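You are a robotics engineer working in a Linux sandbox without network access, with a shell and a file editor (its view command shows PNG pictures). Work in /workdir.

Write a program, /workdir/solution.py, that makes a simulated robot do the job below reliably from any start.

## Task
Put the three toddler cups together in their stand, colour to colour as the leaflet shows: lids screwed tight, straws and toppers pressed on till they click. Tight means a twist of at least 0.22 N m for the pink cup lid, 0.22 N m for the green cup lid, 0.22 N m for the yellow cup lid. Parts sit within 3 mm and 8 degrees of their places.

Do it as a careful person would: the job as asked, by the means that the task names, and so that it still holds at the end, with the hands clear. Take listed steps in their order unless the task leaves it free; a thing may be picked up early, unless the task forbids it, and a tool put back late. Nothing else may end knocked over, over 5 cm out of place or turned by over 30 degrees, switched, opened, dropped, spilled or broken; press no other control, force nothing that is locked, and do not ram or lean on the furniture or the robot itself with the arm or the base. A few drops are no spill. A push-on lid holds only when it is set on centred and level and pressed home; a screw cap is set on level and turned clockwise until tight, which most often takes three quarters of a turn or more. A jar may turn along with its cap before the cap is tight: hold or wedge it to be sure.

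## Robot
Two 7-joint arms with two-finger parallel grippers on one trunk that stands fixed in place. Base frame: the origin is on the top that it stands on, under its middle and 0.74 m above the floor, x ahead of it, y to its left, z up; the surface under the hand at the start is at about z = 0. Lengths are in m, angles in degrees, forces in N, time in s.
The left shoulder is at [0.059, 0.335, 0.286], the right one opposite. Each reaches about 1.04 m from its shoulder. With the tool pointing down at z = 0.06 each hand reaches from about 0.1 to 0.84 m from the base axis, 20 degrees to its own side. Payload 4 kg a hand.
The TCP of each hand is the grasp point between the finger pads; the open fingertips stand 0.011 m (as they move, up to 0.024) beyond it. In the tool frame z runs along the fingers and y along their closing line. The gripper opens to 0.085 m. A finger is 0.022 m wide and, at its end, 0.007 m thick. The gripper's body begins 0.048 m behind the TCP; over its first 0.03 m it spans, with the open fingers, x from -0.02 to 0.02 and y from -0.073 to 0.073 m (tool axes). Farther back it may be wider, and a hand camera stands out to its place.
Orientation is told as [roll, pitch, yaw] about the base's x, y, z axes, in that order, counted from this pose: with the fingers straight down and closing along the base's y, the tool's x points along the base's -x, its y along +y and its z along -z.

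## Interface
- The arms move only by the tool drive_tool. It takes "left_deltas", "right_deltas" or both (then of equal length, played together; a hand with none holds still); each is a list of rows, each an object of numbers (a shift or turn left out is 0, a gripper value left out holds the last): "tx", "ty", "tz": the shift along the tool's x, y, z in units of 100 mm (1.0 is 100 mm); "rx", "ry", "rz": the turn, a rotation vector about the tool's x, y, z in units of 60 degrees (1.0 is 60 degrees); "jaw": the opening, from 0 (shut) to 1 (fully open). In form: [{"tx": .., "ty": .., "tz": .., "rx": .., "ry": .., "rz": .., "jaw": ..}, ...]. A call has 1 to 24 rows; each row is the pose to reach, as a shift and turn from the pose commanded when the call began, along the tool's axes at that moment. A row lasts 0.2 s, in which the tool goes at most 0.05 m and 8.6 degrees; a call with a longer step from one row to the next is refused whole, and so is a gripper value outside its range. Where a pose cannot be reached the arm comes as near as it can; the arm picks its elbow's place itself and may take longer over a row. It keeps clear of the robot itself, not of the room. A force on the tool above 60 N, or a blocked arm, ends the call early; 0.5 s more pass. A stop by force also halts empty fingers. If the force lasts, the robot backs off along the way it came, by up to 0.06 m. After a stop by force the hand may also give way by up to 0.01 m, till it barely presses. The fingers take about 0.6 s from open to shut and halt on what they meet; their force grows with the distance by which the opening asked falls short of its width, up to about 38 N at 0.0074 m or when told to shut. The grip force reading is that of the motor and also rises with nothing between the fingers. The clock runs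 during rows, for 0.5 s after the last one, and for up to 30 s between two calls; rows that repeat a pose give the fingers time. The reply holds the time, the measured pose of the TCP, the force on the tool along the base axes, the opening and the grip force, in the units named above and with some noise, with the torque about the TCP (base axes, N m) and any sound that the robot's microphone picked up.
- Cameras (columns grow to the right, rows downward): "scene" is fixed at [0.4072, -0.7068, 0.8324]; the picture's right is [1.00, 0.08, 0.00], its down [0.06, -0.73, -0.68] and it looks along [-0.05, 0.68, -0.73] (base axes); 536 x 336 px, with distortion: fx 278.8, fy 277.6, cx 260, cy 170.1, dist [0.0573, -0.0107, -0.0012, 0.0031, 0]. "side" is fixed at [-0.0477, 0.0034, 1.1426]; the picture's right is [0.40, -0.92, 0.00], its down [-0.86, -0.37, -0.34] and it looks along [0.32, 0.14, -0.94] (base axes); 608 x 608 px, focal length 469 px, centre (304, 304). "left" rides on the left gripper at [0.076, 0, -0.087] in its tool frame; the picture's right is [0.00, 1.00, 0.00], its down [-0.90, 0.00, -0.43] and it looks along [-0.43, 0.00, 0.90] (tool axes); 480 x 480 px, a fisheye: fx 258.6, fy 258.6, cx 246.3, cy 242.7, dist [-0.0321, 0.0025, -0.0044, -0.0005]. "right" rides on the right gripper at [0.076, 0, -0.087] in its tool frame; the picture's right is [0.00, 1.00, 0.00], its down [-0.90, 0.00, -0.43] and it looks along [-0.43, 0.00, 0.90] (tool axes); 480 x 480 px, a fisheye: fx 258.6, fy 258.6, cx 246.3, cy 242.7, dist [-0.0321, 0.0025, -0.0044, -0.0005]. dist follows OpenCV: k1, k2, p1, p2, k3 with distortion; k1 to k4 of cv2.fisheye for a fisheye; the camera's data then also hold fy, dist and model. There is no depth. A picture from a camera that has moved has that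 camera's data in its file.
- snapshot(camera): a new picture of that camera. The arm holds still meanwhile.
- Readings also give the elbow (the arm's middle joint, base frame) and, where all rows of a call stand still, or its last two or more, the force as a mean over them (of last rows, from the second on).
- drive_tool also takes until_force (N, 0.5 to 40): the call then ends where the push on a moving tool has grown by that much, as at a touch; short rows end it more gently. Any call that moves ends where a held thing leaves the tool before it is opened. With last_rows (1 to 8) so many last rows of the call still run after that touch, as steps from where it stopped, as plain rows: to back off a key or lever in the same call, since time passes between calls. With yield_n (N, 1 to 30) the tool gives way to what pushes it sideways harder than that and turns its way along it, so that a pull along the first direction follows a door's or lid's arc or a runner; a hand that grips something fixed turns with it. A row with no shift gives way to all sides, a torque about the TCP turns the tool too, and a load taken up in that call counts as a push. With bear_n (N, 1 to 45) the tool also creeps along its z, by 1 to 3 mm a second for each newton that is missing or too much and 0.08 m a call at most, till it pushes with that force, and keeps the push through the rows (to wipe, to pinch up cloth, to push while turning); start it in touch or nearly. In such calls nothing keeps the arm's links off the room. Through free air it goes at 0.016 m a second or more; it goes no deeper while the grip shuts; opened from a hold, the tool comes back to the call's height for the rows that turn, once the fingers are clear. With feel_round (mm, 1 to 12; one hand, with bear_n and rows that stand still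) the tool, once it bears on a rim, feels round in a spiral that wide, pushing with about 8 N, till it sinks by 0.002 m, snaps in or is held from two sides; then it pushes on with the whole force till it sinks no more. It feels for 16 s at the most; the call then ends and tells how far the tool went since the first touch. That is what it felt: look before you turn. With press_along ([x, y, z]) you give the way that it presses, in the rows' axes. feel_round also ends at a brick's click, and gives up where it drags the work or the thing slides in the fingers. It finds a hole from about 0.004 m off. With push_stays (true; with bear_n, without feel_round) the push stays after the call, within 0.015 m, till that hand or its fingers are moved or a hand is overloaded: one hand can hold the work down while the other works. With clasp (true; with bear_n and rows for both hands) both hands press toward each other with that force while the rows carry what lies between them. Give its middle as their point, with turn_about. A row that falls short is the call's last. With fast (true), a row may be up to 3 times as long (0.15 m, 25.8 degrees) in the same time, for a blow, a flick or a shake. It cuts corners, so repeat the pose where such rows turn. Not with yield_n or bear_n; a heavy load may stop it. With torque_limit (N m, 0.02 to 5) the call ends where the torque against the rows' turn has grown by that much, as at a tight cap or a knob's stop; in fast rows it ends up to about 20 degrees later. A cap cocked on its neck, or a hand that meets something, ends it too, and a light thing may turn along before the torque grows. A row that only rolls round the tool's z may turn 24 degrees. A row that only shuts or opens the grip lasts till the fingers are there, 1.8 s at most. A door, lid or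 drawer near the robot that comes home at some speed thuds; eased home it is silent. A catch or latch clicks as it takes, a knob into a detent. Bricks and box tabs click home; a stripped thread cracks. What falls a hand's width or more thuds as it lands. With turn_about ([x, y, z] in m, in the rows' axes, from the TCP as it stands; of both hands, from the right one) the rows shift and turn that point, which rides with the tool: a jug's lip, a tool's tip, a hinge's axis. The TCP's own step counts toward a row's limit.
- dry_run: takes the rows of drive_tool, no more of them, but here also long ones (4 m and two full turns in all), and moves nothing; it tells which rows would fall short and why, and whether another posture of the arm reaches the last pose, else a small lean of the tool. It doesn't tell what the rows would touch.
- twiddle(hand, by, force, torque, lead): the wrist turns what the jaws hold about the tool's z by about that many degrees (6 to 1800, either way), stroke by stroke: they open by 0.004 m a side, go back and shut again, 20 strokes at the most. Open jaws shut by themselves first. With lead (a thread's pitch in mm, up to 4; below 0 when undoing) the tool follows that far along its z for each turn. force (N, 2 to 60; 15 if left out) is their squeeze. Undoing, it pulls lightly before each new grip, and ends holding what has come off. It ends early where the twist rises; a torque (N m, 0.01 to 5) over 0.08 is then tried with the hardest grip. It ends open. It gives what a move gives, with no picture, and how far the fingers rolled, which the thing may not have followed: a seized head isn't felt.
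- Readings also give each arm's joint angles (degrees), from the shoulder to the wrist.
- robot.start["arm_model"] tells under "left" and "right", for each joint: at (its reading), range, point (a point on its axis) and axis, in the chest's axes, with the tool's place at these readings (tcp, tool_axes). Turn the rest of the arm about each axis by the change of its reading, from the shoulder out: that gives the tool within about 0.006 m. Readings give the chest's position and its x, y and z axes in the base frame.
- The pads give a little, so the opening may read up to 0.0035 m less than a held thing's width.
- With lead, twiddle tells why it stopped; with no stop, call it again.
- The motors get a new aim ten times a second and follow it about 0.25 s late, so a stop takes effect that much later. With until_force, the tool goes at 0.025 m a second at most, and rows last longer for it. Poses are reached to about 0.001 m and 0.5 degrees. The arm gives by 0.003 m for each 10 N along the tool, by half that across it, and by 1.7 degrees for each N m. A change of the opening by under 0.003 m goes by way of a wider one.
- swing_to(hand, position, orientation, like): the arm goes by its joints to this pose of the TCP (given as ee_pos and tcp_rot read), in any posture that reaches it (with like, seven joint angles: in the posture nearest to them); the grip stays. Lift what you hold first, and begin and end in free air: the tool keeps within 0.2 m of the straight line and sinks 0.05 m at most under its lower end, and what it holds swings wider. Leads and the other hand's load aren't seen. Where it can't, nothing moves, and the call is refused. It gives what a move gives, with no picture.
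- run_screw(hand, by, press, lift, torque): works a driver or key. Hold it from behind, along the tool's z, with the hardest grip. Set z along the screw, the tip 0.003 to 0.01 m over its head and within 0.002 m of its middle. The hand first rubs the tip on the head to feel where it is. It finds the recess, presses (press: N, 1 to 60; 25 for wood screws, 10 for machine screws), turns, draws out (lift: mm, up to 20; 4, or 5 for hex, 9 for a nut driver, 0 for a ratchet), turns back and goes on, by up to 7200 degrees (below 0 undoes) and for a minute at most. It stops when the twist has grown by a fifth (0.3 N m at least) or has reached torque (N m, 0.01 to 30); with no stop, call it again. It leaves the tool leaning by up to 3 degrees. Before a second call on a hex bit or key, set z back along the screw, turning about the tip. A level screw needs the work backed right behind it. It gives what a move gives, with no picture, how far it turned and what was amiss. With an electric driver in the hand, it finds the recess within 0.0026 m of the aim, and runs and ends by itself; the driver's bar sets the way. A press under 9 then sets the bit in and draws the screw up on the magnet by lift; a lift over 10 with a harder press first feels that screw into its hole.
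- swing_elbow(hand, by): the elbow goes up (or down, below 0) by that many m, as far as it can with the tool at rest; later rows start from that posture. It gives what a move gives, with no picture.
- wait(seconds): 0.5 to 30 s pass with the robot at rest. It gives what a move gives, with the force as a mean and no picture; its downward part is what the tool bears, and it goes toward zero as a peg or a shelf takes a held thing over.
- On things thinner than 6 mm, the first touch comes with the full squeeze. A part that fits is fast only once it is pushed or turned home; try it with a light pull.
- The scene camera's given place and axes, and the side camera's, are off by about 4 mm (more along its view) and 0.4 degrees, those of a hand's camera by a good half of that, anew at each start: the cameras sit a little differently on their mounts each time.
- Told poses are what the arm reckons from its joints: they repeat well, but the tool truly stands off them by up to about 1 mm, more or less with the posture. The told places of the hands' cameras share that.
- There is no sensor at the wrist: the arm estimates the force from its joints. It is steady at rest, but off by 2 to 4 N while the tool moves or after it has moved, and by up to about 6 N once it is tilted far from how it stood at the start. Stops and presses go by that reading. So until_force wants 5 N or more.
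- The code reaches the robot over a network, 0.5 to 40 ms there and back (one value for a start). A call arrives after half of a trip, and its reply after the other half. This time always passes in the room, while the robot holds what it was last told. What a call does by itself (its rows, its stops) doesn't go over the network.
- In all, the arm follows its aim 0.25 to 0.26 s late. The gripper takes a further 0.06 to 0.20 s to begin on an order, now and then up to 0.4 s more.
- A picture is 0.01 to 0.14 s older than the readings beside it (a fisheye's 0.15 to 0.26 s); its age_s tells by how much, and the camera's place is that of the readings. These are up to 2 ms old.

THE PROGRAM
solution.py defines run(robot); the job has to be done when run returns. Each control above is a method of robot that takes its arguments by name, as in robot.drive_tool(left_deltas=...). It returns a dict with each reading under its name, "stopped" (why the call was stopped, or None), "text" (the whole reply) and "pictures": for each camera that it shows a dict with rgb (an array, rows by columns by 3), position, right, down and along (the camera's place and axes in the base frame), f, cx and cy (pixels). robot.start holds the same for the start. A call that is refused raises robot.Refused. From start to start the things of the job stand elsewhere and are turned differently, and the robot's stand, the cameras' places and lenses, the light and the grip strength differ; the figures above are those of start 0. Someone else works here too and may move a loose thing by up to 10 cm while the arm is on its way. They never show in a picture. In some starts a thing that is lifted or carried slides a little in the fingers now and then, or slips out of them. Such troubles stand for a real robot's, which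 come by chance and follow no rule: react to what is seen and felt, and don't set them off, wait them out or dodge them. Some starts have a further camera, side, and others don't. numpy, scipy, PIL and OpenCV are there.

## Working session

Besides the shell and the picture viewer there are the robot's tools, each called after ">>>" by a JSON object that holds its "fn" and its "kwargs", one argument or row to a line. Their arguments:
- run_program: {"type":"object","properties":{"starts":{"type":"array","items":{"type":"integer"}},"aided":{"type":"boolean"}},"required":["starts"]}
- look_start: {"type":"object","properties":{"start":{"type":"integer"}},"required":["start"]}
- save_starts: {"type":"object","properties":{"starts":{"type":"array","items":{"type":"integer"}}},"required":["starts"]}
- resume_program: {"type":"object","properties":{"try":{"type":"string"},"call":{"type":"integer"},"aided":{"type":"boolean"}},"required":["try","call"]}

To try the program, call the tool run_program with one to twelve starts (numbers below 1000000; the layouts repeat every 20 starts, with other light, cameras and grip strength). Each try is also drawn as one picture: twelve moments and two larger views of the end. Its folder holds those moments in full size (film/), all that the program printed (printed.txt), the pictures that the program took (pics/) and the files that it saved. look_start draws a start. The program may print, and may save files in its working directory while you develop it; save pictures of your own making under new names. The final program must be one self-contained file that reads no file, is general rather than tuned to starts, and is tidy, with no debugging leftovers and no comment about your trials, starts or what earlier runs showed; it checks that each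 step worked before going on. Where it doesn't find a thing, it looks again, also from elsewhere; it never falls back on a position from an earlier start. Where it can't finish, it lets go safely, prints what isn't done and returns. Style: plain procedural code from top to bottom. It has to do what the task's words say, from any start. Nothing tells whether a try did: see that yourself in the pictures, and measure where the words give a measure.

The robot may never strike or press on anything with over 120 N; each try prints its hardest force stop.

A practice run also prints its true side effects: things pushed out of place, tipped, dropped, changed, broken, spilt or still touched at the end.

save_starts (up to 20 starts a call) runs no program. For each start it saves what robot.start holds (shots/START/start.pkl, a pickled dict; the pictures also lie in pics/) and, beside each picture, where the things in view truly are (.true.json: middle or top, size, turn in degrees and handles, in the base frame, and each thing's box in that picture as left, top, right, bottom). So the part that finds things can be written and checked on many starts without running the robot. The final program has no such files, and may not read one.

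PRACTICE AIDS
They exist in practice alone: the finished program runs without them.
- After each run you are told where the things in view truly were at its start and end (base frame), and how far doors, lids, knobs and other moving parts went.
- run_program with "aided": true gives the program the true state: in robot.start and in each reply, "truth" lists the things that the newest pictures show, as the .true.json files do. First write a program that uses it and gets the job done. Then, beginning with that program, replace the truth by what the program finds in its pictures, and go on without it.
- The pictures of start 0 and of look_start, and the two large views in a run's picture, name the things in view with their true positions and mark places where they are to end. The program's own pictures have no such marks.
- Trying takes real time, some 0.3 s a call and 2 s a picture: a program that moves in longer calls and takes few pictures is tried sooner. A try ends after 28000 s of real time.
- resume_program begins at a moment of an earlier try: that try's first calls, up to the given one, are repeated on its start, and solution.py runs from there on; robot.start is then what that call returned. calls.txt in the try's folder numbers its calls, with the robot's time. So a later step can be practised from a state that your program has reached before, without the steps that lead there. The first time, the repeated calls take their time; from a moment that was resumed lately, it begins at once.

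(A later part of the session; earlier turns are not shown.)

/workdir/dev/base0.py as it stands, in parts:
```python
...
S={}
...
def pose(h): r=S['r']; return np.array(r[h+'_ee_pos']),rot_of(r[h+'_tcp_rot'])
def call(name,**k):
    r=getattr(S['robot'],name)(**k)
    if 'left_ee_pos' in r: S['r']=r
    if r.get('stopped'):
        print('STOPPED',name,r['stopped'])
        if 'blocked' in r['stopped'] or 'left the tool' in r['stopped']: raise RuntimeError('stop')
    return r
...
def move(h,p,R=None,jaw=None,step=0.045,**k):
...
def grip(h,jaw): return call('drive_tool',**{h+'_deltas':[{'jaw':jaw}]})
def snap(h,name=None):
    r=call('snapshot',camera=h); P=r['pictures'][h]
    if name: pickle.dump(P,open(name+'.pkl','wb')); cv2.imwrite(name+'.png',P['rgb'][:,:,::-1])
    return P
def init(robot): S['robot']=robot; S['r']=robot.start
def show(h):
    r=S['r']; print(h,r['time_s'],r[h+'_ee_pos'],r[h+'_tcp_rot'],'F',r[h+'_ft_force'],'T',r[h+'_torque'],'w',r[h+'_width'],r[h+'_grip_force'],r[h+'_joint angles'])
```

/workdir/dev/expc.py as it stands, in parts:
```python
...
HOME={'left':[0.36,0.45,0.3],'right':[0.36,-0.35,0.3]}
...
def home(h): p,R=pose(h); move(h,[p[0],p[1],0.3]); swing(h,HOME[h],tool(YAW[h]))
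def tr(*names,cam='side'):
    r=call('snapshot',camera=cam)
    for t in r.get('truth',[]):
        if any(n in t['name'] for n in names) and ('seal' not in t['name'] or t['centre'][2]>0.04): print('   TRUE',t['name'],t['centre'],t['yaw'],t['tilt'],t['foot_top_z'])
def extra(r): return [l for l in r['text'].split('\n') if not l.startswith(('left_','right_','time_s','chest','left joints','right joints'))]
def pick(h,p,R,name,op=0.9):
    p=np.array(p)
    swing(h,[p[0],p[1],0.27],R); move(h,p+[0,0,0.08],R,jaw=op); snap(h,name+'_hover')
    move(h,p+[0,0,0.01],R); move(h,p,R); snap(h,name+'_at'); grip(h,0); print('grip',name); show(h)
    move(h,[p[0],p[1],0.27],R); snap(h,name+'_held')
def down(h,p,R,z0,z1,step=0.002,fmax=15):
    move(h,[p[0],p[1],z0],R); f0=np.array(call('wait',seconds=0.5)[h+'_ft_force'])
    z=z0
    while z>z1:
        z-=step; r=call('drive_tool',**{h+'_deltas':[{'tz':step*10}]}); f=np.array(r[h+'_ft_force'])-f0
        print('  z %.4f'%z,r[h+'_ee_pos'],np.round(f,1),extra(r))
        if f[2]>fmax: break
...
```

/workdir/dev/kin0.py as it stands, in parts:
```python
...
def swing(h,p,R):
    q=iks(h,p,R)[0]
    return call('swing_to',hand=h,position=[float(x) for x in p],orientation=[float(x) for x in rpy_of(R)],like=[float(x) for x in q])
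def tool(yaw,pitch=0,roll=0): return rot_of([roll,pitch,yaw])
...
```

>>> {"fn": "run_program", "kwargs": {
  "starts": [28],
  "aided": true
}}

```text
start 28: the program ran to its end; ended at 127 s after 116 calls; force stops 0; side effects: sc green lid is still touched; picture: runs/005_start28/film.png
truly, at the start (base frame, m): bamboo cup stand middle [0.311, 0.153, 0.013], turned -87.0 degrees; pink cup boot middle [0.188, 0.263, 0.017], turned 55.0 degrees; pink toddler cup middle [0.373, 0.44, 0.052], turned 41.0 degrees; straw seal middle [0.482, -0.222, 0.019], turned 155.0 degrees; green cup boot middle [0.271, 0.429, 0.021], turned 103.0 degrees; green toddler cup middle [0.402, 0.574, 0.052], turned -160.0 degrees; straw seal middle [0.413, -0.215, 0.053], turned -90.0 degrees; yellow cup boot middle [0.3, 0.57, 0.021], turned -19.0 degrees; yellow toddler cup middle [0.538, 0.606, 0.048], turned 73.0 degrees; straw seal middle [0.173, -0.209, 0.019], turned 155.0 degrees; pink cup lid middle [0.075, -0.227, 0.019], turned -129.0 degrees; pink drinking straw middle [0.083, -0.054, 0.026], turned -104.0 degrees; rabbit topper middle [0.178, 0.465, 0.032], turned 47.0 degrees; green cup lid middle [0.358, -0.138, 0.023], turned -19.0 degrees; green drinking straw middle [0.314, -0.375, 0.026], turned 128.0 degrees; frog topper middle [0.521, 0.483, 0.022], turned -59.0 degrees
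truly, at the end (base frame, m): bamboo cup stand middle [0.311, 0.153, 0.013], turned -87.0 degrees; pink cup boot middle [0.188, 0.263, 0.017], turned 55.0 degrees; pink toddler cup middle [0.373, 0.44, 0.052], turned 42.0 degrees; straw seal middle [0.481, -0.222, 0.019], turned 155.0 degrees; green cup boot middle [0.271, 0.429, 0.021], turned 103.0 degrees; green toddler cup middle [0.317, 0.154, 0.066], turned -160.0 degrees; straw seal middle [0.317, 0.154, 0.078], turned -90.0 degrees; yellow cup boot middle [0.317, 0.154, 0.031], turned 22.0 degrees; yellow toddler cup middle [0.538, 0.606, 0.048], turned 73.0 degrees; straw seal middle [0.173, -0.21, 0.019], turned 155.0 degrees; pink cup lid middle [0.075, -0.227, 0.019], turned -129.0 degrees; pink drinking straw middle [0.083, -0.054, 0.026], turned -104.0 degrees; rabbit topper middle [0.178, 0.465, 0.032], turned 48.0 degrees; green cup lid middle [0.317, 0.154, 0.126], turned -50.0 degrees; frog topper middle [0.521, 0.483, 0.022], turned -59.0 degrees; yellow cup lid middle [0.264, -0.22, 0.023], turned 24.0 degrees
0.3174, 0.1531, 0.1198] [ 0.9  0.3 -0.4] []
  z 0.1160 [0.3173, 0.153, 0.1163] [ 1.1  0.3 -0.5] []
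  z 0.1130 [0.3174, 0.1531, 0.1131] [ 0.9  0.7 -0.4] []
  z 0.1100 [0.317, 0.1535, 0.1102] [ 0.7  0.8 -0.4] []
  z 0.1070 [0.3171, 0.1531, 0.1074] [ 0.2  0.9 -0.8] []
  z 0.1040 [0.3171, 0.1531, 0.1051] [0.1 0.8 1.3] []
  z 0.1010 [0.3175, 0.153, 0.105] [-0.5  1.5  7.9] []
  z 0.0980 [0.3175, 0.153, 0.1048] [-2.4  2.9 15.5] []
  z 0.0950 [0.3176, 0.1526, 0.1023] [-2.8  2.8 17.3] []
  z 0.0920 [0.3174, 0.1524, 0.0989] [-3.5  1.6 18. ] []
  z 0.0890 [0.3177, 0.1526, 0.0961] [-2.5  1.1 17.5] []
   TRUE green toddler cup [0.318, 0.153, 0.066] -160.0 0 [0.019, 0.114]
   TRUE yellow cup boot [0.317, 0.153, 0.032] 22.0 0 [0.015, 0.049]
grip seal
right 86.2 [0.4123, -0.2148, 0.1195] [-0.3, -0.4, 90.1] F [-0.7, -1.1, 0.0] T [0.19, -0.23, -0.03] w 0.014 23.9 [17.1, 23.6, -0.7, 116.9, 0.0, 39.1, -107.7]
  z 0.1500 [0.3171, 0.1534, 0.1498] [1.8 0.6 1.1] []
  z 0.1480 [0.3172, 0.1537, 0.1476] [1.1 0.6 2.5] []
  z 0.1460 [0.3172, 0.1537, 0.1462] [0.6 0.9 1.3] []
  z 0.1440 [0.3172, 0.1537, 0.1451] [1.3 1.1 4.9] []
  z 0.1420 [0.3175, 0.1542, 0.1449] [0.9 0.5 5.2] []
  z 0.1400 [0.3176, 0.154, 0.1448] [1.1 1.6 6. ] []
  z 0.1380 [0.3178, 0.154, 0.1447] [0.3 1.3 9.6] []
  z 0.1360 [0.3178, 0.1543, 0.1446] [-1.4  0.2 13.2] []
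  z 0.1340 [0.3178, 0.1551, 0.1443] [-1.9 -0.5 16.1] []
   TRUE green toddler cup [0.318, 0.154, 0.066] -160.0 0 [0.019, 0.114]
   TRUE straw seal [0.317, 0.154, 0.079] -90.0 0 [0.03, 0.128]
grip lid
right 110.8 [0.358, -0.138, 0.0279] [-0.1, -0.1, 120.5] F [-2.2, -1.5, -1.6] T [0.14, -0.48, 0.18] w 0.0576 23.8 [33.1, 34.9, 0.8, 124.0, -1.4, 21.0, -90.7]
  z 0.1440 [0.3166, 0.1533, 0.1436] [-0.7 -2.  -0.2] []
  z 0.1420 [0.3164, 0.1534, 0.1413] [-1.9 -1.3  0. ] []
  z 0.1400 [0.3164, 0.1532, 0.1401] [-1.1  0.2  2.4] []
  z 0.1380 [0.3164, 0.1531, 0.1377] [-0.1 -1.1  1.8] []
  z 0.1360 [0.3165, 0.153, 0.1355] [-0.6  1.2  2.4] []
  z 0.1340 [0.3166, 0.1531, 0.1343] [ 0.3 -0.9  2.5] []
  z 0.1320 [0.3166, 0.1533, 0.1315] [ 0.9 -2.5  1. ] []
  z 0.1300 [0.3167, 0.1535, 0.1312] [-0.4 -1.4  3.4] []
  z 0.1280 [0.3168, 0.1538, 0.131] [-1.6 -1.3  6.7] []
  z 0.1260 [0.317, 0.1537, 0.1311] [-1.8 -1.9  8.9] []
  z 0.1240 [0.3172, 0.1542, 0.131] [-2.4 -1.8 13. ] []
   TRUE green toddler cup [0.317, 0.154, 0.066] -160.0 1 [0.018, 0.113]
   TRUE straw seal [0.317, 0.154, 0.078] -90.0 1 [0.029, 0.128]
   TRUE green cup lid [0.317, 0.154, 0.126] -50.0 0 [0.107, 0.144]
```

```bash
cd /workdir; d=$(ls -d runs/* | tail -1); echo $d; head -c 2600 $d/printed.txt; tail -2 $d/calls.txt
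```

```text
runs/005_start28
grip boot
left 25.9 [0.2998, 0.5699, 0.0426] [-0.1, 0.1, -129.7] F [1.4, 0.4, -0.6] T [0.01, 0.13, -0.03] w 0.0584 24.2 [-44.5, 31.7, 0.9, 126.4, -1.1, 21.9, -4.0]
  z 0.0650 [0.3179, 0.1529, 0.0654] [0.1 0.3 0.4] []
  z 0.0620 [0.3176, 0.153, 0.0624] [-0.1  0.4  0.8] []
  z 0.0590 [0.3173, 0.153, 0.062] [-1.9  1.8  7.4] []
  z 0.0560 [0.317, 0.1529, 0.0613] [-4.1  2.4 13.3] []
  z 0.0530 [0.3163, 0.1534, 0.0591] [-5.5  2.7 16.3] []
   TRUE yellow cup boot [0.315, 0.154, 0.036] 22.0 9 [0.013, 0.058]
grip cup
left 53.8 [0.4013, 0.5739, 0.091] [0.1, -0.1, -90.3] F [0.5, 0.8, -0.2] T [-0.08, 0.1, 0.12] w 0.052 22.9 [-35.1, 31.6, 1.0, 109.3, -1.0, 39.1, -53.0]
  z 0.1310 [0.3171, 0.1531, 0.1317] [ 0.5  0.2 -0.2] []
  z 0.1280 [0.3169, 0.1533, 0.1283] [ 0.5  0.1 -0.3] []
  z 0.1250 [0.317, 0.1533, 0.1257] [ 0.2  0.4 -0.5] []
  z 0.1220 [0.3173, 0.153, 0.1218] [ 0.9  0.4 -0.8] []
  z 0.1190 [0.3174, 0.1531, 0.1198] [ 0.9  0.3 -0.4] []
  z 0.1160 [0.3173, 0.153, 0.1163] [ 1.1  0.3 -0.5] []
  z 0.1130 [0.3174, 0.1531, 0.1131] [ 0.9  0.7 -0.4] []
  z 0.1100 [0.317, 0.1535, 0.1102] [ 0.7  0.8 -0.4] []
  z 0.1070 [0.3171, 0.1531, 0.1074] [ 0.2  0.9 -0.8] []
  z 0.1040 [0.3171, 0.1531, 0.1051] [0.1 0.8 1.3] []
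  z 0.1010 [0.3175, 0.153, 0.105] [-0.5  1.5  7.9] []
  z 0.0980 [0.3175, 0.153, 0.1048] [-2.4  2.9 15.5] []
  z 0.0950 [0.3176, 0.1526, 0.1023] [-2.8  2.8 17.3] []
  z 0.0920 [0.3174, 0.1524, 0.0989] [-3.5  1.6 18. ] []
  z 0.0890 [0.3177, 0.1526, 0.0961] [-2.5  1.1 17.5] []
   TRUE green toddler cup [0.318, 0.153, 0.066] -160.0 0 [0.019, 0.114]
   TRUE yellow cup boot [0.317, 0.153, 0.032] 22.0 0 [0.015, 0.049]
grip seal
right 86.2 [0.4123, -0.2148, 0.1195] [-0.3, -0.4, 90.1] F [-0.7, -1.1, 0.0] T [0.19, -0.23, -0.03] w 0.014 23.9 [17.1, 23.6, -0.7, 116.9, 0.0, 39.1, -107.7]
  z 0.1500 [0.3171, 0.1534, 0.1498] [1.8 0.6 1.1] []
  z 0.1480 [0.3172, 0.1537, 0.1476] [1.1 0.6 2.5] []
  z 0.1460 [0.3172, 0.1537, 0.1462] [0.6 0.9 1.3] []
  z 0.1440 [0.3172, 0.1537, 0.1451] [1.3 1.1 4.9] []
  z 0.1420 [0.3175, 0.1542, 0.1449] [0.9 0.5 5.2] []
  z 0.1400 [0.3176, 0.154, 0.1448] [1.1 1.6 6. ] []
  z 0.1380 [0.3178, 0.154, 0.1447] [0.3 1.3 9.6] []
  z 0.1360 [0.3178, 0.1543, 0.1446] [-1.4  0.2 13.2] []
  z 0.1340 [0.3178, 0.1551, 0.1443] [-1.9 -0.5 16.1] []
   TRUE green toddler cup [0.318, 0.154, 0.066] -160.0 0 [0.019, 0.114]
   TRUE straw seal [0.317, 0.154, 0.079] -90.0 0 [0.03, 0.128]
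grip lid
right 110.8 [0.358, -0.138, 0.0279] [-0.1, -0.1, 120.5] F [-2.2, -1.5, -1.6] T [0.14, -0.48, 0.18] w 0.0576 23.8 [33.1, 34.9, 0.8, 124.0, -1.4, 21.0, -90.7]
  z 0.1440 [0.31115 126.9 s drive_tool
116 126.9 s snapshot
```

```bash
cd /workdir; cat > dev/exp3.py <<'E'
def run(robot):
    init(robot); h='right'
    def T(): tr('green toddler','green cup lid','yellow cup boot','stand','seal',cam='right')
    call('drive_tool',right_deltas=[{'tz':-0.04}]); show(h)
    for k in range(9):
        n=4
        r=call('drive_tool',right_deltas=[{'rz':15*(i+1)/60} for i in range(n)],bear_n=8,torque_limit=0.3); show(h); print(extra(r)); T()
        if r['stopped']: break
        if S['r']['right_joint angles'][6]<-130:
            grip(h,0.85); call('drive_tool',right_deltas=[{'rz':-20*(i+1)/60} for i in range(12)]); grip(h,0); show(h)
E
cat dev/base0.py dev/kin0.py dev/expc.py dev/exp3.py > solution.py
```

```text
(no output)
```

>>> {"fn": "resume_program", "kwargs": {
  "try": "005_start28",
  "call": 116,
  "aided": true
}}

```text
start 28: the program ran to its end; ended at 168 s after 28 calls; force stops 0; side effects: sc green lid is still touched; picture: runs/006_start28/film.png
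truly, at the start (base frame, m): bamboo cup stand middle [0.311, 0.153, 0.013], turned -87.0 degrees; pink cup boot middle [0.188, 0.263, 0.017], turned 55.0 degrees; pink toddler cup middle [0.373, 0.44, 0.052], turned 41.0 degrees; straw seal middle [0.482, -0.222, 0.019], turned 155.0 degrees; green cup boot middle [0.271, 0.429, 0.021], turned 103.0 degrees; green toddler cup middle [0.402, 0.574, 0.052], turned -160.0 degrees; straw seal middle [0.413, -0.215, 0.053], turned -90.0 degrees; yellow cup boot middle [0.3, 0.57, 0.021], turned -19.0 degrees; yellow toddler cup middle [0.538, 0.606, 0.048], turned 73.0 degrees; straw seal middle [0.173, -0.209, 0.019], turned 155.0 degrees; pink cup lid middle [0.075, -0.227, 0.019], turned -129.0 degrees; pink drinking straw middle [0.083, -0.054, 0.026], turned -104.0 degrees; rabbit topper middle [0.178, 0.465, 0.032], turned 47.0 degrees; green cup lid middle [0.358, -0.138, 0.023], turned -19.0 degrees; green drinking straw middle [0.314, -0.375, 0.026], turned 128.0 degrees; frog topper middle [0.521, 0.483, 0.022], turned -59.0 degrees
truly, at the end (base frame, m): bamboo cup stand middle [0.311, 0.153, 0.013], turned -87.0 degrees; pink cup boot middle [0.188, 0.263, 0.017], turned 55.0 degrees; pink toddler cup middle [0.373, 0.44, 0.052], turned 42.0 degrees; straw seal middle [0.481, -0.222, 0.019], turned 155.0 degrees; green cup boot middle [0.271, 0.429, 0.021], turned 103.0 degrees; green toddler cup middle [0.317, 0.154, 0.066], turned -175.0 degrees; straw seal middle [0.316, 0.154, 0.079], turned -105.0 degrees; yellow cup boot middle [0.317, 0.154, 0.031], turned 17.0 degrees; yellow toddler cup middle [0.538, 0.606, 0.048], turned 73.0 degrees; straw seal middle [0.173, -0.21, 0.019], turned 155.0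 degrees; pink cup lid middle [0.075, -0.227, 0.019], turned -129.0 degrees; pink drinking straw middle [0.083, -0.054, 0.026], turned -104.0 degrees; rabbit topper middle [0.178, 0.465, 0.032], turned 48.0 degrees; green cup lid middle [0.316, 0.154, 0.12], turned 130.0 degrees; frog topper middle [0.521, 0.483, 0.022], turned -59.0 degrees; yellow cup lid middle [0.264, -0.22, 0.023], turned 24.0 degrees
-9.7]
[]
   TRUE bamboo cup stand [0.311, 0.153, 0.013] -87.0 0 [0.0, 0.026]
   TRUE green toddler cup [0.317, 0.154, 0.066] -168.0 0 [0.018, 0.113]
   TRUE straw seal [0.317, 0.154, 0.079] -99.0 0 [0.029, 0.128]
   TRUE yellow cup boot [0.317, 0.154, 0.031] 19.0 0 [0.014, 0.049]
   TRUE green cup lid [0.317, 0.154, 0.122] 10.0 0 [0.104, 0.141]
right 154.1 [0.3166, 0.155, 0.1154] [-0.2, -0.1, -149.8] F [-0.3, -1.6, 8.6] T [0.19, 0.2, 0.14] w 0.0568 24.0 [36.1, 53.8, -52.1, 79.1, 43.2, 67.9, -62.4]
[]
   TRUE bamboo cup stand [0.311, 0.153, 0.013] -87.0 0 [0.0, 0.026]
   TRUE green toddler cup [0.317, 0.155, 0.066] -170.0 0 [0.018, 0.113]
   TRUE straw seal [0.317, 0.155, 0.078] -100.0 0 [0.029, 0.128]
   TRUE yellow cup boot [0.317, 0.154, 0.031] 19.0 0 [0.014, 0.049]
   TRUE green cup lid [0.317, 0.155, 0.122] -50.0 0 [0.103, 0.141]
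right 156.2 [0.3171, 0.1549, 0.1147] [-0.2, 0.0, 150.0] F [-2.3, -1.8, 6.1] T [0.35, -0.28, 0.11] w 0.0568 23.8 [42.8, 48.1, -36.0, 79.5, 29.7, 61.7, -113.8]
[]
   TRUE bamboo cup stand [0.311, 0.153, 0.013] -87.0 0 [0.0, 0.026]
   TRUE green toddler cup [0.317, 0.155, 0.066] -171.0 0 [0.018, 0.114]
   TRUE straw seal [0.317, 0.155, 0.079] -101.0 0 [0.029, 0.128]
   TRUE yellow cup boot [0.317, 0.154, 0.031] 18.0 0 [0.014, 0.049]
   TRUE green cup lid [0.318, 0.155, 0.121] -110.0 0 [0.102, 0.14]
right 158.2 [0.3178, 0.1544, 0.114] [-0.1, 0.0, 90.1] F [-0.2, -3.0, 5.9] T [0.31, -0.04, 0.13] w 0.0568 24.2 [51.5, 44.4, -18.7, 79.9, 15.4, 58.2, -163.3]
[]
   TRUE bamboo cup stand [0.311, 0.153, 0.013] -87.0 0 [0.0, 0.026]
   TRUE green toddler cup [0.318, 0.154, 0.066] -172.0 1 [0.018, 0.114]
   TRUE straw seal [0.317, 0.154, 0.079] -102.0 1 [0.029, 0.128]
   TRUE yellow cup boot [0.317, 0.154, 0.031] 18.0 0 [0.014, 0.049]
   TRUE green cup lid [0.318, 0.154, 0.121] -170.0 1 [0.102, 0.139]
right 165.7 [0.3168, 0.1525, 0.1088] [-0.2, 0.0, -30.0] F [-0.8, -1.8, 0.4] T [0.28, -0.17, 0.13] w 0.0576 23.0 [29.6, 68.0, -78.2, 79.4, 65.9, 83.4, 44.8]
right 167.8 [0.3162, 0.154, 0.1075] [-0.3, 0.1, -90.0] F [-1.5, -2.5, 6.4] T [0.22, 0.11, 0.08] w 0.0576 23.5 [31.5, 61.5, -66.8, 79.5, 56.3, 75.1, -10.5]
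[]
   TRUE bamboo cup stand [0.311, 0.153, 0.013] -87.0 0 [0.0, 0.026]
   TRUE green toddler cup [0.317, 0.154, 0.066] -175.0 1 [0.018, 0.114]
   TRUE straw seal [0.316, 0.154, 0.079] -105.0 1 [0.029, 0.128]
   TRUE yellow cup boot [0.317, 0.154, 0.031] 17.0 0 [0.014, 0.049]
   TRUE green cup lid [0.316, 0.154, 0.12] 130.0 1 [0.101, 0.139]
```

```bash
cd /workdir; d=$(ls -d runs/* | tail -1); echo $d; grep -v "stand\|boot\|seal" $d/printed.txt | cut -c1-200
```

```text
runs/006_start28
right 127.6 [0.3172, 0.1544, 0.1312] [0.0, 0.0, 90.1] F [-0.3, -1.9, 4.7] T [0.2, -0.09, 0.08] w 0.0576 23.7 [62.9, 41.4, 1.8, 79.4, -1.3, 59.2, -150.8]
right 129.8 [0.3171, 0.154, 0.1302] [-0.1, 0.1, 30.1] F [-0.5, -3.4, 8.9] T [0.31, -0.03, 0.07] w 0.0576 23.9 [93.2, 54.3, 63.7, 80.8, -48.8, 75.0, -176.7]
[]
   TRUE green toddler cup [0.317, 0.154, 0.066] -162.0 0 [0.018, 0.113]
   TRUE green cup lid [0.318, 0.154, 0.125] -110.0 0 [0.106, 0.144]
right 136.4 [0.3171, 0.1532, 0.1253] [0.0, -0.1, -90.2] F [0.4, -3.6, -1.4] T [0.45, -0.1, 0.12] w 0.058 23.4 [32.2, 58.7, -64.7, 78.4, 53.0, 75.5, -8.7]
right 138.5 [0.317, 0.1538, 0.1242] [-0.1, 0.1, -150.2] F [0.9, -4.2, 9.1] T [0.41, 0.0, 0.16] w 0.058 23.5 [36.7, 52.1, -50.4, 78.9, 41.1, 67.8, -61.6]
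[]
   TRUE green toddler cup [0.318, 0.154, 0.066] -164.0 0 [0.018, 0.113]
   TRUE green cup lid [0.318, 0.154, 0.124] -170.0 0 [0.106, 0.143]
right 140.6 [0.3169, 0.1547, 0.1234] [0.1, 0.1, 150.1] F [-0.7, 0.0, 7.6] T [-0.1, -0.11, 0.05] w 0.058 24.2 [43.8, 47.0, -34.2, 78.8, 27.7, 62.7, -112.3]
[]
   TRUE green toddler cup [0.318, 0.154, 0.066] -165.0 0 [0.018, 0.113]
   TRUE green cup lid [0.318, 0.154, 0.124] 130.0 0 [0.105, 0.142]
right 142.7 [0.3172, 0.1548, 0.123] [0.2, 0.1, 89.9] F [-1.7, -3.2, 6.8] T [0.28, -0.17, 0.07] w 0.058 23.1 [52.4, 43.6, -17.1, 79.1, 13.5, 59.4, -162.1]
[]
   TRUE green toddler cup [0.318, 0.154, 0.066] -166.0 0 [0.018, 0.113]
   TRUE green cup lid [0.318, 0.154, 0.123] 70.0 0 [0.105, 0.142]
right 149.9 [0.3167, 0.1535, 0.1173] [-0.1, 0.0, -29.9] F [-0.3, -2.3, -0.5] T [0.28, -0.13, 0.06] w 0.0568 23.8 [29.8, 66.9, -77.8, 78.8, 64.7, 83.5, 45.5]
right 152.0 [0.3165, 0.1545, 0.1161] [-0.3, -0.1, -90.2] F [-2.7, -3.1, 7.4] T [0.08, -0.22, 0.07] w 0.0568 23.3 [31.9, 60.4, -66.0, 78.6, 54.8, 75.7, -9.7]
[]
   TRUE green toddler cup [0.317, 0.154, 0.066] -168.0 0 [0.018, 0.113]
   TRUE green cup lid [0.317, 0.154, 0.122] 10.0 0 [0.104, 0.141]
right 154.1 [0.3166, 0.155, 0.1154] [-0.2, -0.1, -149.8] F [-0.3, -1.6, 8.6] T [0.19, 0.2, 0.14] w 0.0568 24.0 [36.1, 53.8, -52.1, 79.1, 43.2, 67.9, -62.4]
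[]
   TRUE green toddler cup [0.317, 0.155, 0.066] -170.0 0 [0.018, 0.113]
   TRUE green cup lid [0.317, 0.155, 0.122] -50.0 0 [0.103, 0.141]
right 156.2 [0.3171, 0.1549, 0.1147] [-0.2, 0.0, 150.0] F [-2.3, -1.8, 6.1] T [0.35, -0.28, 0.11] w 0.0568 23.8 [42.8, 48.1, -36.0, 79.5, 29.7, 61.7, -113.8]
[]
   TRUE green toddler cup [0.317, 0.155, 0.066] -171.0 0 [0.018, 0.114]
   TRUE green cup lid [0.318, 0.155, 0.121] -110.0 0 [0.102, 0.14]
right 158.2 [0.3178, 0.1544, 0.114] [-0.1, 0.0, 90.1] F [-0.2, -3.0, 5.9] T [0.31, -0.04, 0.13] w 0.0568 24.2 [51.5, 44.4, -18.7, 79.9, 15.4, 58.2, -163.3]
[]
   TRUE green toddler cup [0.318, 0.154, 0.066] -172.0 1 [0.018, 0.114]
   TRUE green cup lid [0.318, 0.154, 0.121] -170.0 1 [0.102, 0.139]
right 165.7 [0.3168, 0.1525, 0.1088] [-0.2, 0.0, -30.0] F [-0.8, -1.8, 0.4] T [0.28, -0.17, 0.13] w 0.0576 23.0 [29.6, 68.0, -78.2, 79.4, 65.9, 83.4, 44.8]
right 167.8 [0.3162, 0.154, 0.1075] [-0.3, 0.1, -90.0] F [-1.5, -2.5, 6.4] T [0.22, 0.11, 0.08] w 0.0576 23.5 [31.5, 61.5, -66.8, 79.5, 56.3, 75.1, -10.5]
[]
   TRUE green toddler cup [0.317, 0.154, 0.066] -175.0 1 [0.018, 0.114]
   TRUE green cup lid [0.316, 0.154, 0.12] 130.0 1 [0.101, 0.139]
```

```bash
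cd /workdir; cat > dev/exp3.py <<'E'
def run(robot):
    init(robot); h='right'
    def T():
        r=call('snapshot',camera=h); print('    ',[(t['name'][-4:],t['yaw'],t['foot_top_z'][0]) for t in r['truth'] if any(n in t['name'] for n in('green toddler','green cup lid','yellow cup boot','stand'))])
    def sh(): r=S['r']; print(r[h+'_ee_pos'],r[h+'_tcp_rot'][2],'F',r[h+'_ft_force'],'Tz',r[h+'_torque'][2],r[h+'_joint angles'][2::4],extra(r))
    for j,bear in enumerate((6,12,12)):
        grip(h,0.85); move(h,[0.317,0.154,0.16]); swing(h,[0.317,0.154,0.16],tool(-70)); move(h,[0.317,0.154,0.124]); grip(h,0); call('wait',seconds=0.5); sh()
        for k in range(4):
            r=call('drive_tool',right_deltas=[{'rz':6*(i+1)/60} for i in range(5)],bear_n=bear,torque_limit=0.3); sh(); T()
            if r['stopped']: break
E
cat dev/base0.py dev/kin0.py dev/expc.py dev/exp3.py > solution.py
```

```text
(no output)
```

>>> {"fn": "resume_program", "kwargs": {
  "try": "006_start28",
  "call": 144,
  "aided": true
}}

```text
start 28: the program ran to its end; ended at 204 s after 30 calls; force stops 0; side effects: sc green lid is still touched; picture: runs/007_start28/film.png
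truly, at the start (base frame, m): bamboo cup stand middle [0.311, 0.153, 0.013], turned -87.0 degrees; pink cup boot middle [0.188, 0.263, 0.017], turned 55.0 degrees; pink toddler cup middle [0.373, 0.44, 0.052], turned 41.0 degrees; straw seal middle [0.482, -0.222, 0.019], turned 155.0 degrees; green cup boot middle [0.271, 0.429, 0.021], turned 103.0 degrees; green toddler cup middle [0.402, 0.574, 0.052], turned -160.0 degrees; straw seal middle [0.413, -0.215, 0.053], turned -90.0 degrees; yellow cup boot middle [0.3, 0.57, 0.021], turned -19.0 degrees; yellow toddler cup middle [0.538, 0.606, 0.048], turned 73.0 degrees; straw seal middle [0.173, -0.209, 0.019], turned 155.0 degrees; pink cup lid middle [0.075, -0.227, 0.019], turned -129.0 degrees; pink drinking straw middle [0.083, -0.054, 0.026], turned -104.0 degrees; rabbit topper middle [0.178, 0.465, 0.032], turned 47.0 degrees; green cup lid middle [0.358, -0.138, 0.023], turned -19.0 degrees; green drinking straw middle [0.314, -0.375, 0.026], turned 128.0 degrees; frog topper middle [0.521, 0.483, 0.022], turned -59.0 degrees
truly, at the end (base frame, m): bamboo cup stand middle [0.311, 0.153, 0.013], turned -87.0 degrees; pink cup boot middle [0.188, 0.263, 0.017], turned 55.0 degrees; pink toddler cup middle [0.373, 0.44, 0.052], turned 42.0 degrees; straw seal middle [0.481, -0.222, 0.019], turned 155.0 degrees; green cup boot middle [0.271, 0.429, 0.021], turned 103.0 degrees; green toddler cup middle [0.316, 0.154, 0.066], turned 76.0 degrees; straw seal middle [0.316, 0.155, 0.079], turned 145.0 degrees; yellow cup boot middle [0.316, 0.154, 0.032], turned 7.0 degrees; yellow toddler cup middle [0.538, 0.606, 0.048], turned 73.0 degrees; straw seal middle [0.173, -0.21, 0.019], turned 155.0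 degrees; pink cup lid middle [0.075, -0.227, 0.019], turned -129.0 degrees; pink drinking straw middle [0.083, -0.054, 0.026], turned -104.0 degrees; rabbit topper middle [0.178, 0.465, 0.032], turned 48.0 degrees; green cup lid middle [0.316, 0.154, 0.12], turned -2.0 degrees; frog topper middle [0.521, 0.483, 0.022], turned -59.0 degrees; yellow cup lid middle [0.264, -0.22, 0.023], turned 24.0 degrees
[0.3173, 0.1535, 0.1237] -69.9 F [0.7, -2.7, -1.9] Tz 0.02 [-0.1, 48.2] []
[0.3164, 0.1541, 0.1231] -99.5 F [-3.7, -1.6, 6.8] Tz 0.16 [6.8, 22.9] []
     [('tand', -87.0, 0.0), (' cup', -179.0, 0.018), ('boot', 17.0, 0.014), (' lid', 106.0, 0.101)]
[0.3166, 0.1541, 0.1232] -129.5 F [-2.3, -3.4, 9.3] Tz 0.11 [14.0, -2.8] []
     [('tand', -87.0, 0.0), (' cup', 152.0, 0.018), ('boot', 15.0, 0.014), (' lid', 76.0, 0.101)]
[0.3168, 0.1541, 0.1232] -159.8 F [-5.2, -4.3, 8.7] Tz 0.1 [21.3, -29.1] []
     [('tand', -87.0, 0.0), (' cup', 122.0, 0.018), ('boot', 12.0, 0.014), (' lid', 45.0, 0.101)]
[0.3167, 0.1542, 0.1231] 170.4 F [-1.9, -3.3, 7.1] Tz 0.12 [28.4, -54.9] []
     [('tand', -87.0, 0.0), (' cup', 92.0, 0.018), ('boot', 10.0, 0.014), (' lid', 16.0, 0.101)]
[0.317, 0.1539, 0.1243] -70.0 F [0.6, -1.9, -1.4] Tz 0.06 [0.5, 48.2] []
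STOPPED drive_tool stopped in row 3 (right hand): the torque grew by the amount asked; the commanded pose is now the measured one
[0.3159, 0.1545, 0.1237] -77.1 F [-0.5, -3.3, 0.1] Tz 0.03 [1.9, 41.9] ['stopped in row 3 (right hand): the torque grew by the amount asked; the commanded pose is now the measured one']
     [('tand', -87.0, 0.0), (' cup', 87.0, 0.018), ('boot', 8.0, 0.014), (' lid', 10.0, 0.101)]
[0.3165, 0.1535, 0.1253] -69.9 F [-1.6, -1.9, 2.8] Tz 0.07 [-0.7, 47.9] []
STOPPED drive_tool stopped in row 3 (right hand): the torque grew by the amount asked; the commanded pose is now the measured one
[0.3164, 0.153, 0.1254] -81.4 F [-0.3, -1.0, -0.4] Tz 0.0 [1.9, 37.9] ['stopped in row 3 (right hand): the torque grew by the amount asked; the commanded pose is now the measured one']
     [('tand', -87.0, 0.0), (' cup', 76.0, 0.018), ('boot', 7.0, 0.014), (' lid', -2.0, 0.101)]
```

```bash
cd /workdir; d=$(ls -d runs/* | tail -1); echo $d; head -12 $d/printed.txt | cut -c1-200
```

```text
runs/007_start28
[0.3173, 0.1535, 0.1237] -69.9 F [0.7, -2.7, -1.9] Tz 0.02 [-0.1, 48.2] []
[0.3164, 0.1541, 0.1231] -99.5 F [-3.7, -1.6, 6.8] Tz 0.16 [6.8, 22.9] []
     [('tand', -87.0, 0.0), (' cup', -179.0, 0.018), ('boot', 17.0, 0.014), (' lid', 106.0, 0.101)]
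[0.3166, 0.1541, 0.1232] -129.5 F [-2.3, -3.4, 9.3] Tz 0.11 [14.0, -2.8] []
     [('tand', -87.0, 0.0), (' cup', 152.0, 0.018), ('boot', 15.0, 0.014), (' lid', 76.0, 0.101)]
[0.3168, 0.1541, 0.1232] -159.8 F [-5.2, -4.3, 8.7] Tz 0.1 [21.3, -29.1] []
     [('tand', -87.0, 0.0), (' cup', 122.0, 0.018), ('boot', 12.0, 0.014), (' lid', 45.0, 0.101)]
[0.3167, 0.1542, 0.1231] 170.4 F [-1.9, -3.3, 7.1] Tz 0.12 [28.4, -54.9] []
     [('tand', -87.0, 0.0), (' cup', 92.0, 0.018), ('boot', 10.0, 0.014), (' lid', 16.0, 0.101)]
[0.317, 0.1539, 0.1243] -70.0 F [0.6, -1.9, -1.4] Tz 0.06 [0.5, 48.2] []
STOPPED drive_tool stopped in row 3 (right hand): the torque grew by the amount asked; the commanded pose is now the measured one
[0.3159, 0.1545, 0.1237] -77.1 F [-0.5, -3.3, 0.1] Tz 0.03 [1.9, 41.9] ['stopped in row 3 (right hand): the torque grew by the amount asked; the commanded pose is now the measured one']
```

```bash
cd /workdir; cat > dev/exp3.py <<'E'
def run(robot):
    init(robot); h='right'; o='left'
    def T():
        r=call('snapshot',camera=h); d={t['name']:t for t in r['truth']}
        try: return 'cup %d lid %d rel %d'%(d['green toddler cup']['yaw'],d['green cup lid']['yaw'],(d['green toddler cup']['yaw']-d['green cup lid']['yaw'])%360)
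        except KeyError: return '?'
    def sh(): r=call('wait',seconds=0.5); print(r[h+'_tcp_rot'][2],r[o+'_tcp_rot'][2],'F',r[h+'_ft_force'],'Tz',r[h+'_torque'][2],r[o+'_torque'][2],extra(r),T())
    grip(h,0.85); move(h,[0.3165,0.154,0.2]); swing(h,[0.3165,0.154,0.2],tool(-160)); snap(h,'lid_on')
    R=tool(-90,-60); p=np.array([0.3165,0.154,0.072])-R[:,2]*0.008
    swing(o,p-R[:,2]*0.1+[0,0,0.15],R); move(o,p-R[:,2]*0.08,R,jaw=0.8); snap(o,'hold0'); move(o,p,R); snap(o,'hold1'); grip(o,0); show(o)
    move(h,[0.3165,0.154,0.125]); grip(h,0); show(h); sh(); snap(o,'hold2')
    for k in range(14):
        r=call('drive_tool',right_deltas=[{'rz':3/60}]); print(r[h+'_torque'][2],extra(r),end=' | '); sh()
    grip(h,0.85); sh(); grip(o,0.8); sh()
E
cat dev/base0.py dev/kin0.py dev/expc.py dev/exp3.py > solution.py
```

```text
(no output)
```

>>> {"fn": "resume_program", "kwargs": {
  "try": "007_start28",
  "call": 174,
  "aided": true
}}

```text
start 28: the program ran to its end; ended at 251 s after 63 calls; force stops 0; side effects: none; picture: runs/008_start28/film.png
truly, at the start (base frame, m): bamboo cup stand middle [0.311, 0.153, 0.013], turned -87.0 degrees; pink cup boot middle [0.188, 0.263, 0.017], turned 55.0 degrees; pink toddler cup middle [0.373, 0.44, 0.052], turned 41.0 degrees; straw seal middle [0.482, -0.222, 0.019], turned 155.0 degrees; green cup boot middle [0.271, 0.429, 0.021], turned 103.0 degrees; green toddler cup middle [0.402, 0.574, 0.052], turned -160.0 degrees; straw seal middle [0.413, -0.215, 0.053], turned -90.0 degrees; yellow cup boot middle [0.3, 0.57, 0.021], turned -19.0 degrees; yellow toddler cup middle [0.538, 0.606, 0.048], turned 73.0 degrees; straw seal middle [0.173, -0.209, 0.019], turned 155.0 degrees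; pink cup lid middle [0.075, -0.227, 0.019], turned -129.0 degrees; pink drinking straw middle [0.083, -0.054, 0.026], turned -104.0 degrees; rabbit topper middle [0.178, 0.465, 0.032], turned 47.0 degrees; green cup lid middle [0.358, -0.138, 0.023], turned -19.0 degrees; green drinking straw middle [0.314, -0.375, 0.026], turned 128.0 degrees; frog topper middle [0.521, 0.483, 0.022], turned -59.0 degrees
truly, at the end (base frame, m): bamboo cup stand middle [0.311, 0.153, 0.013], turned -87.0 degrees; pink cup boot middle [0.188, 0.263, 0.017], turned 55.0 degrees; pink toddler cup middle [0.373, 0.44, 0.052], turned 42.0 degrees; green cup boot middle [0.271, 0.429, 0.021], turned 103.0 degrees; green toddler cup middle [0.316, 0.153, 0.066], turned 73.0 degrees; straw seal middle [0.316, 0.153, 0.079], turned 140.0 degrees; yellow cup boot middle [0.316, 0.153, 0.032], turned 7.0 degrees; yellow toddler cup middle [0.538, 0.606, 0.048], turned 73.0 degrees; straw seal middle [0.173, -0.21, 0.019], turned 155.0 degrees; pink cup lid middle [0.075, -0.227, 0.019], turned -129.0 degrees; pink drinking straw middle [0.083, -0.054, 0.026], turned -104.0 degrees; rabbit topper middle [0.178, 0.465, 0.032], turned 48.0 degrees; green cup lid middle [0.316, 0.153, 0.12], turned -10.0 degrees; frog topper middle [0.521, 0.483, 0.022], turned -59.0 degrees; yellow cup lid middle [0.264, -0.22, 0.023], turned 24.0 degrees; yellow drinking straw middle [0.107, -0.005, 0.026], turned 24.0 degrees
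left 217.8 [0.3165, 0.1611, 0.0763] [-0.4, -59.6, -89.7] F [-0.3, 0.0, -1.8] T [-0.13, -0.11, 0.11] w 0.0512 23.4 [-27.7, 53.2, -8.7, 138.0, -73.7, 49.4, 9.5]
right 220.3 [0.3193, 0.1552, 0.1387] [-0.8, 0.4, -160.1] F [-1.2, -7.5, 23.2] T [0.38, -0.13, 0.3] w 0.0564 23.1 [61.6, 40.5, 0.2, 79.5, -0.5, 59.1, -41.3]
-160.1 -89.7 F [-1.5, -7.5, 22.7] Tz 0.11 0.26 [] cup 76 lid -1 rel 77
0.49 [] | -162.4 -90.3 F [-1.7, -8.7, 20.1] Tz 0.45 -0.11 [] cup 76 lid -2 rel 78
0.51 [] | -165.4 -90.1 F [-1.7, -8.7, 21.6] Tz 0.5 -0.33 [] cup 76 lid -2 rel 78
0.57 [] | -168.3 -90.8 F [-1.6, -7.9, 24.2] Tz 0.62 -0.49 [] cup 75 lid -3 rel 78
0.86 [] | -170.8 -91.1 F [1.0, -9.4, 24.2] Tz 0.76 -0.47 [] cup 75 lid -5 rel 80
0.88 [] | -173.6 -91.1 F [1.5, -7.8, 21.4] Tz 0.74 -0.47 [] cup 74 lid -6 rel 80
0.93 [] | -176.5 -91.3 F [-0.1, -6.4, 22.7] Tz 0.91 -0.74 [] cup 74 lid -7 rel 81
0.93 [] | -179.6 -91.4 F [1.8, -8.0, 22.0] Tz 0.93 -0.73 [] cup 73 lid -8 rel 81
0.89 [] | 177.6 -91.4 F [1.5, -6.6, 26.7] Tz 0.82 -0.61 [] cup 73 lid -8 rel 81
0.88 [] | 174.6 -91.3 F [2.7, -10.6, 25.2] Tz 0.8 -0.48 [] cup 72 lid -9 rel 81
0.94 [] | 171.3 -91.5 F [4.7, -10.2, 24.9] Tz 0.82 -0.46 [] cup 72 lid -10 rel 82
0.79 [] | 168.2 -91.3 F [3.3, -11.3, 25.3] Tz 0.71 -0.39 [] cup 72 lid -10 rel 82
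0.82 [] | 165.1 -91.7 F [5.7, -11.1, 24.9] Tz 0.82 -0.42 [] cup 72 lid -10 rel 82
0.98 [] | 162.3 -91.8 F [6.4, -13.3, 25.3] Tz 0.9 -0.56 [] cup 72 lid -11 rel 83
0.31 [] | 158.2 -90.7 F [4.0, -12.5, 25.0] Tz 0.35 -0.05 [] cup 73 lid -10 rel 83
158.4 -89.5 F [-0.3, -3.6, -1.8] Tz -0.01 0.2 [] cup 74 lid -9 rel 83
158.4 -90.4 F [-0.6, -3.7, -1.7] Tz -0.02 0.14 [] cup 73 lid -10 rel 83
```

```bash
cd /workdir; sed -i 's/tool(-160)/tool(-78)/; s/range(14)/range(12)/; s/rz.:3\/60/rz'"'"':2\/60/' dev/exp3.py; cat dev/base0.py dev/kin0.py dev/expc.py dev/exp3.py > solution.py; grep -n rz dev/exp3.py
```

```text
13:        r=call('drive_tool',right_deltas=[{'rz':2/60}]); print(r[h+'_torque'][2],extra(r),end=' | '); sh()
```

>>> {"fn": "resume_program", "kwargs": {
  "try": "007_start28",
  "call": 174,
  "aided": true
}}

```text
start 28: the program ran to its end; ended at 244 s after 57 calls; force stops 0; side effects: none; picture: runs/009_start28/film.png
truly, at the start (base frame, m): bamboo cup stand middle [0.311, 0.153, 0.013], turned -87.0 degrees; pink cup boot middle [0.188, 0.263, 0.017], turned 55.0 degrees; pink toddler cup middle [0.373, 0.44, 0.052], turned 41.0 degrees; straw seal middle [0.482, -0.222, 0.019], turned 155.0 degrees; green cup boot middle [0.271, 0.429, 0.021], turned 103.0 degrees; green toddler cup middle [0.402, 0.574, 0.052], turned -160.0 degrees; straw seal middle [0.413, -0.215, 0.053], turned -90.0 degrees; yellow cup boot middle [0.3, 0.57, 0.021], turned -19.0 degrees; yellow toddler cup middle [0.538, 0.606, 0.048], turned 73.0 degrees; straw seal middle [0.173, -0.209, 0.019], turned 155.0 degrees; pink cup lid middle [0.075, -0.227, 0.019], turned -129.0 degrees; pink drinking straw middle [0.083, -0.054, 0.026], turned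 -104.0 degrees; rabbit topper middle [0.178, 0.465, 0.032], turned 47.0 degrees; green cup lid middle [0.358, -0.138, 0.023], turned -19.0 degrees; green drinking straw middle [0.314, -0.375, 0.026], turned 128.0 degrees; frog topper middle [0.521, 0.483, 0.022], turned -59.0 degrees
truly, at the end (base frame, m): bamboo cup stand middle [0.311, 0.153, 0.013], turned -87.0 degrees; pink cup boot middle [0.188, 0.263, 0.017], turned 55.0 degrees; pink toddler cup middle [0.373, 0.44, 0.052], turned 42.0 degrees; straw seal middle [0.481, -0.222, 0.019], turned 155.0 degrees; green cup boot middle [0.271, 0.429, 0.021], turned 103.0 degrees; green toddler cup middle [0.317, 0.155, 0.066], turned 63.0 degrees; straw seal middle [0.317, 0.156, 0.079], turned 131.0 degrees; yellow cup boot middle [0.317, 0.154, 0.032], turned 5.0 degrees; yellow toddler cup middle [0.538, 0.606, 0.048], turned 73.0 degrees; straw seal middle [0.173, -0.21, 0.019], turned 155.0 degrees; pink cup lid middle [0.075, -0.227, 0.019], turned -129.0 degrees; pink drinking straw middle [0.083, -0.054, 0.026], turned -104.0 degrees; rabbit topper middle [0.178, 0.465, 0.032], turned 48.0 degrees; green cup lid middle [0.317, 0.155, 0.12], turned -20.0 degrees; frog topper middle [0.521, 0.483, 0.022], turned -59.0 degrees; yellow cup lid middle [0.264, -0.22, 0.023], turned 24.0 degrees
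left 215.2 [0.3168, 0.1611, 0.0759] [0.2, -59.6, -90.1] F [0.3, 0.3, -2.5] T [-0.1, -0.11, 0.25] w 0.0512 24.5 [-28.0, 53.4, -9.0, 138.2, -74.2, 49.1, 10.3]
right 217.6 [0.3168, 0.1532, 0.1247] [-0.2, 0.0, -78.2] F [-0.6, -0.9, -1.8] T [0.0, 0.04, -0.15] w 0.0572 23.7 [61.8, 41.8, -0.1, 79.9, 0.0, 58.4, 40.0]
-78.2 -90.1 F [0.5, -3.9, -2.1] Tz 0.06 0.17 [] cup 77 lid 0 rel 77
0.58 [] | -79.4 -90.7 F [1.3, -3.1, 0.6] Tz 0.29 -0.08 [] cup 76 lid -2 rel 78
0.66 [] | -81.1 -90.9 F [-0.3, -3.3, -1.9] Tz 0.63 -0.48 [] cup 76 lid -3 rel 79
0.9 [] | -82.9 -90.9 F [-3.8, -1.2, -2.4] Tz 0.57 -0.37 [] cup 76 lid -4 rel 80
0.93 [] | -84.6 -91.1 F [-3.5, -3.1, 0.1] Tz 0.91 -0.82 [] cup 75 lid -6 rel 81
0.86 [] | -86.7 -90.6 F [-4.0, -3.0, -0.3] Tz 0.74 -0.56 [] cup 74 lid -7 rel 81
0.93 [] | -88.5 -91.0 F [-1.1, -1.7, 0.3] Tz 0.84 -0.62 [] cup 73 lid -9 rel 82
0.96 [] | -90.3 -91.0 F [-2.2, -1.5, -2.0] Tz 0.8 -0.64 [] cup 71 lid -11 rel 82
0.68 [] | -92.8 -91.0 F [-2.9, 0.6, -1.0] Tz 0.8 -0.73 [] cup 69 lid -13 rel 82
0.94 [] | -94.7 -91.0 F [-1.9, 1.3, -0.9] Tz 0.65 -0.51 [] cup 68 lid -15 rel 83
0.85 [] | -96.5 -91.0 F [-2.7, 1.1, -0.7] Tz 0.56 -0.37 [] cup 66 lid -17 rel 83
0.62 [] | -99.0 -90.5 F [-2.9, -1.1, -0.8] Tz 0.64 -0.33 [] cup 64 lid -19 rel 83
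0.82 [] | -100.6 -90.8 F [-3.2, 0.4, -0.8] Tz 0.57 -0.45 [] cup 62 lid -21 rel 83
-102.2 -90.1 F [0.0, -2.6, -1.6] Tz 0.1 0.1 [] cup 63 lid -20 rel 83
-102.2 -90.1 F [0.1, -2.5, -0.6] Tz 0.1 0.17 [] cup 63 lid -20 rel 83
```

```bash
cd /workdir; cat > dev/exp3.py <<'E'
def lowview(h,xy,z,yaw,name,back=0.02):
    R=tool(yaw,-60); p=np.array([xy[0],xy[1],z])-R[:,2]*back
    swing(h,p-R[:,2]*0.05+[0,0,0.33-z],R); move(h,p,R,jaw=1); snap(h,name); move(h,p-R[:,2]*0.05+[0,0,0.33-z],R)
def run(robot):
    init(robot); h='right'; o='left'; c=[0.317,0.155]
    move(h,[0.317,0.154,0.3]); p,R=pose(o); move(o,p-R[:,2]*0.08); move(o,p-R[:,2]*0.08+[0,0,0.22]); swing(o,HOME[o],tool(-90))
    lowview(h,[0.314,-0.375],0.085,-90,'straw_side',0.0)
    pick(h,[0.314,-0.375,0.047],tool(-90),'straw',0.5)
    swing(h,[c[0],c[1],0.27],tool(-90)); move(h,[c[0],c[1],0.21]); snap(h,'straw_over')
    down(h,c,tool(-90),0.190,0.16,0.002,25); tr('green drinking','green cup lid',cam=h); grip(h,0.5); move(h,[c[0],c[1],0.24]);  tr('green drinking','green cup lid',cam=h); snap(h,'straw_in'); home(h)
    lowview(o,c,0.20,-90,'straw_on')
    pick(o,[0.521,0.483,0.03],tool(-90),'frog',0.6)
    swing(o,[c[0],c[1],0.28],tool(-90)); snap(o,'frog_over')
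    down(o,c,tool(-90),0.216,0.18,0.002,25); tr('green drinking','frog',cam=o); grip(o,0.6); move(o,[c[0],c[1],0.3]); tr('green drinking','frog',cam=o)
    lowview(o,c,0.24,-90,'frog_on')
    lowview(h,[0.188,0.263],0.10,130,'boot_side',0.0)
E
cat dev/base0.py dev/kin0.py dev/expc.py dev/exp3.py > solution.py
```

```text
(no output)
```

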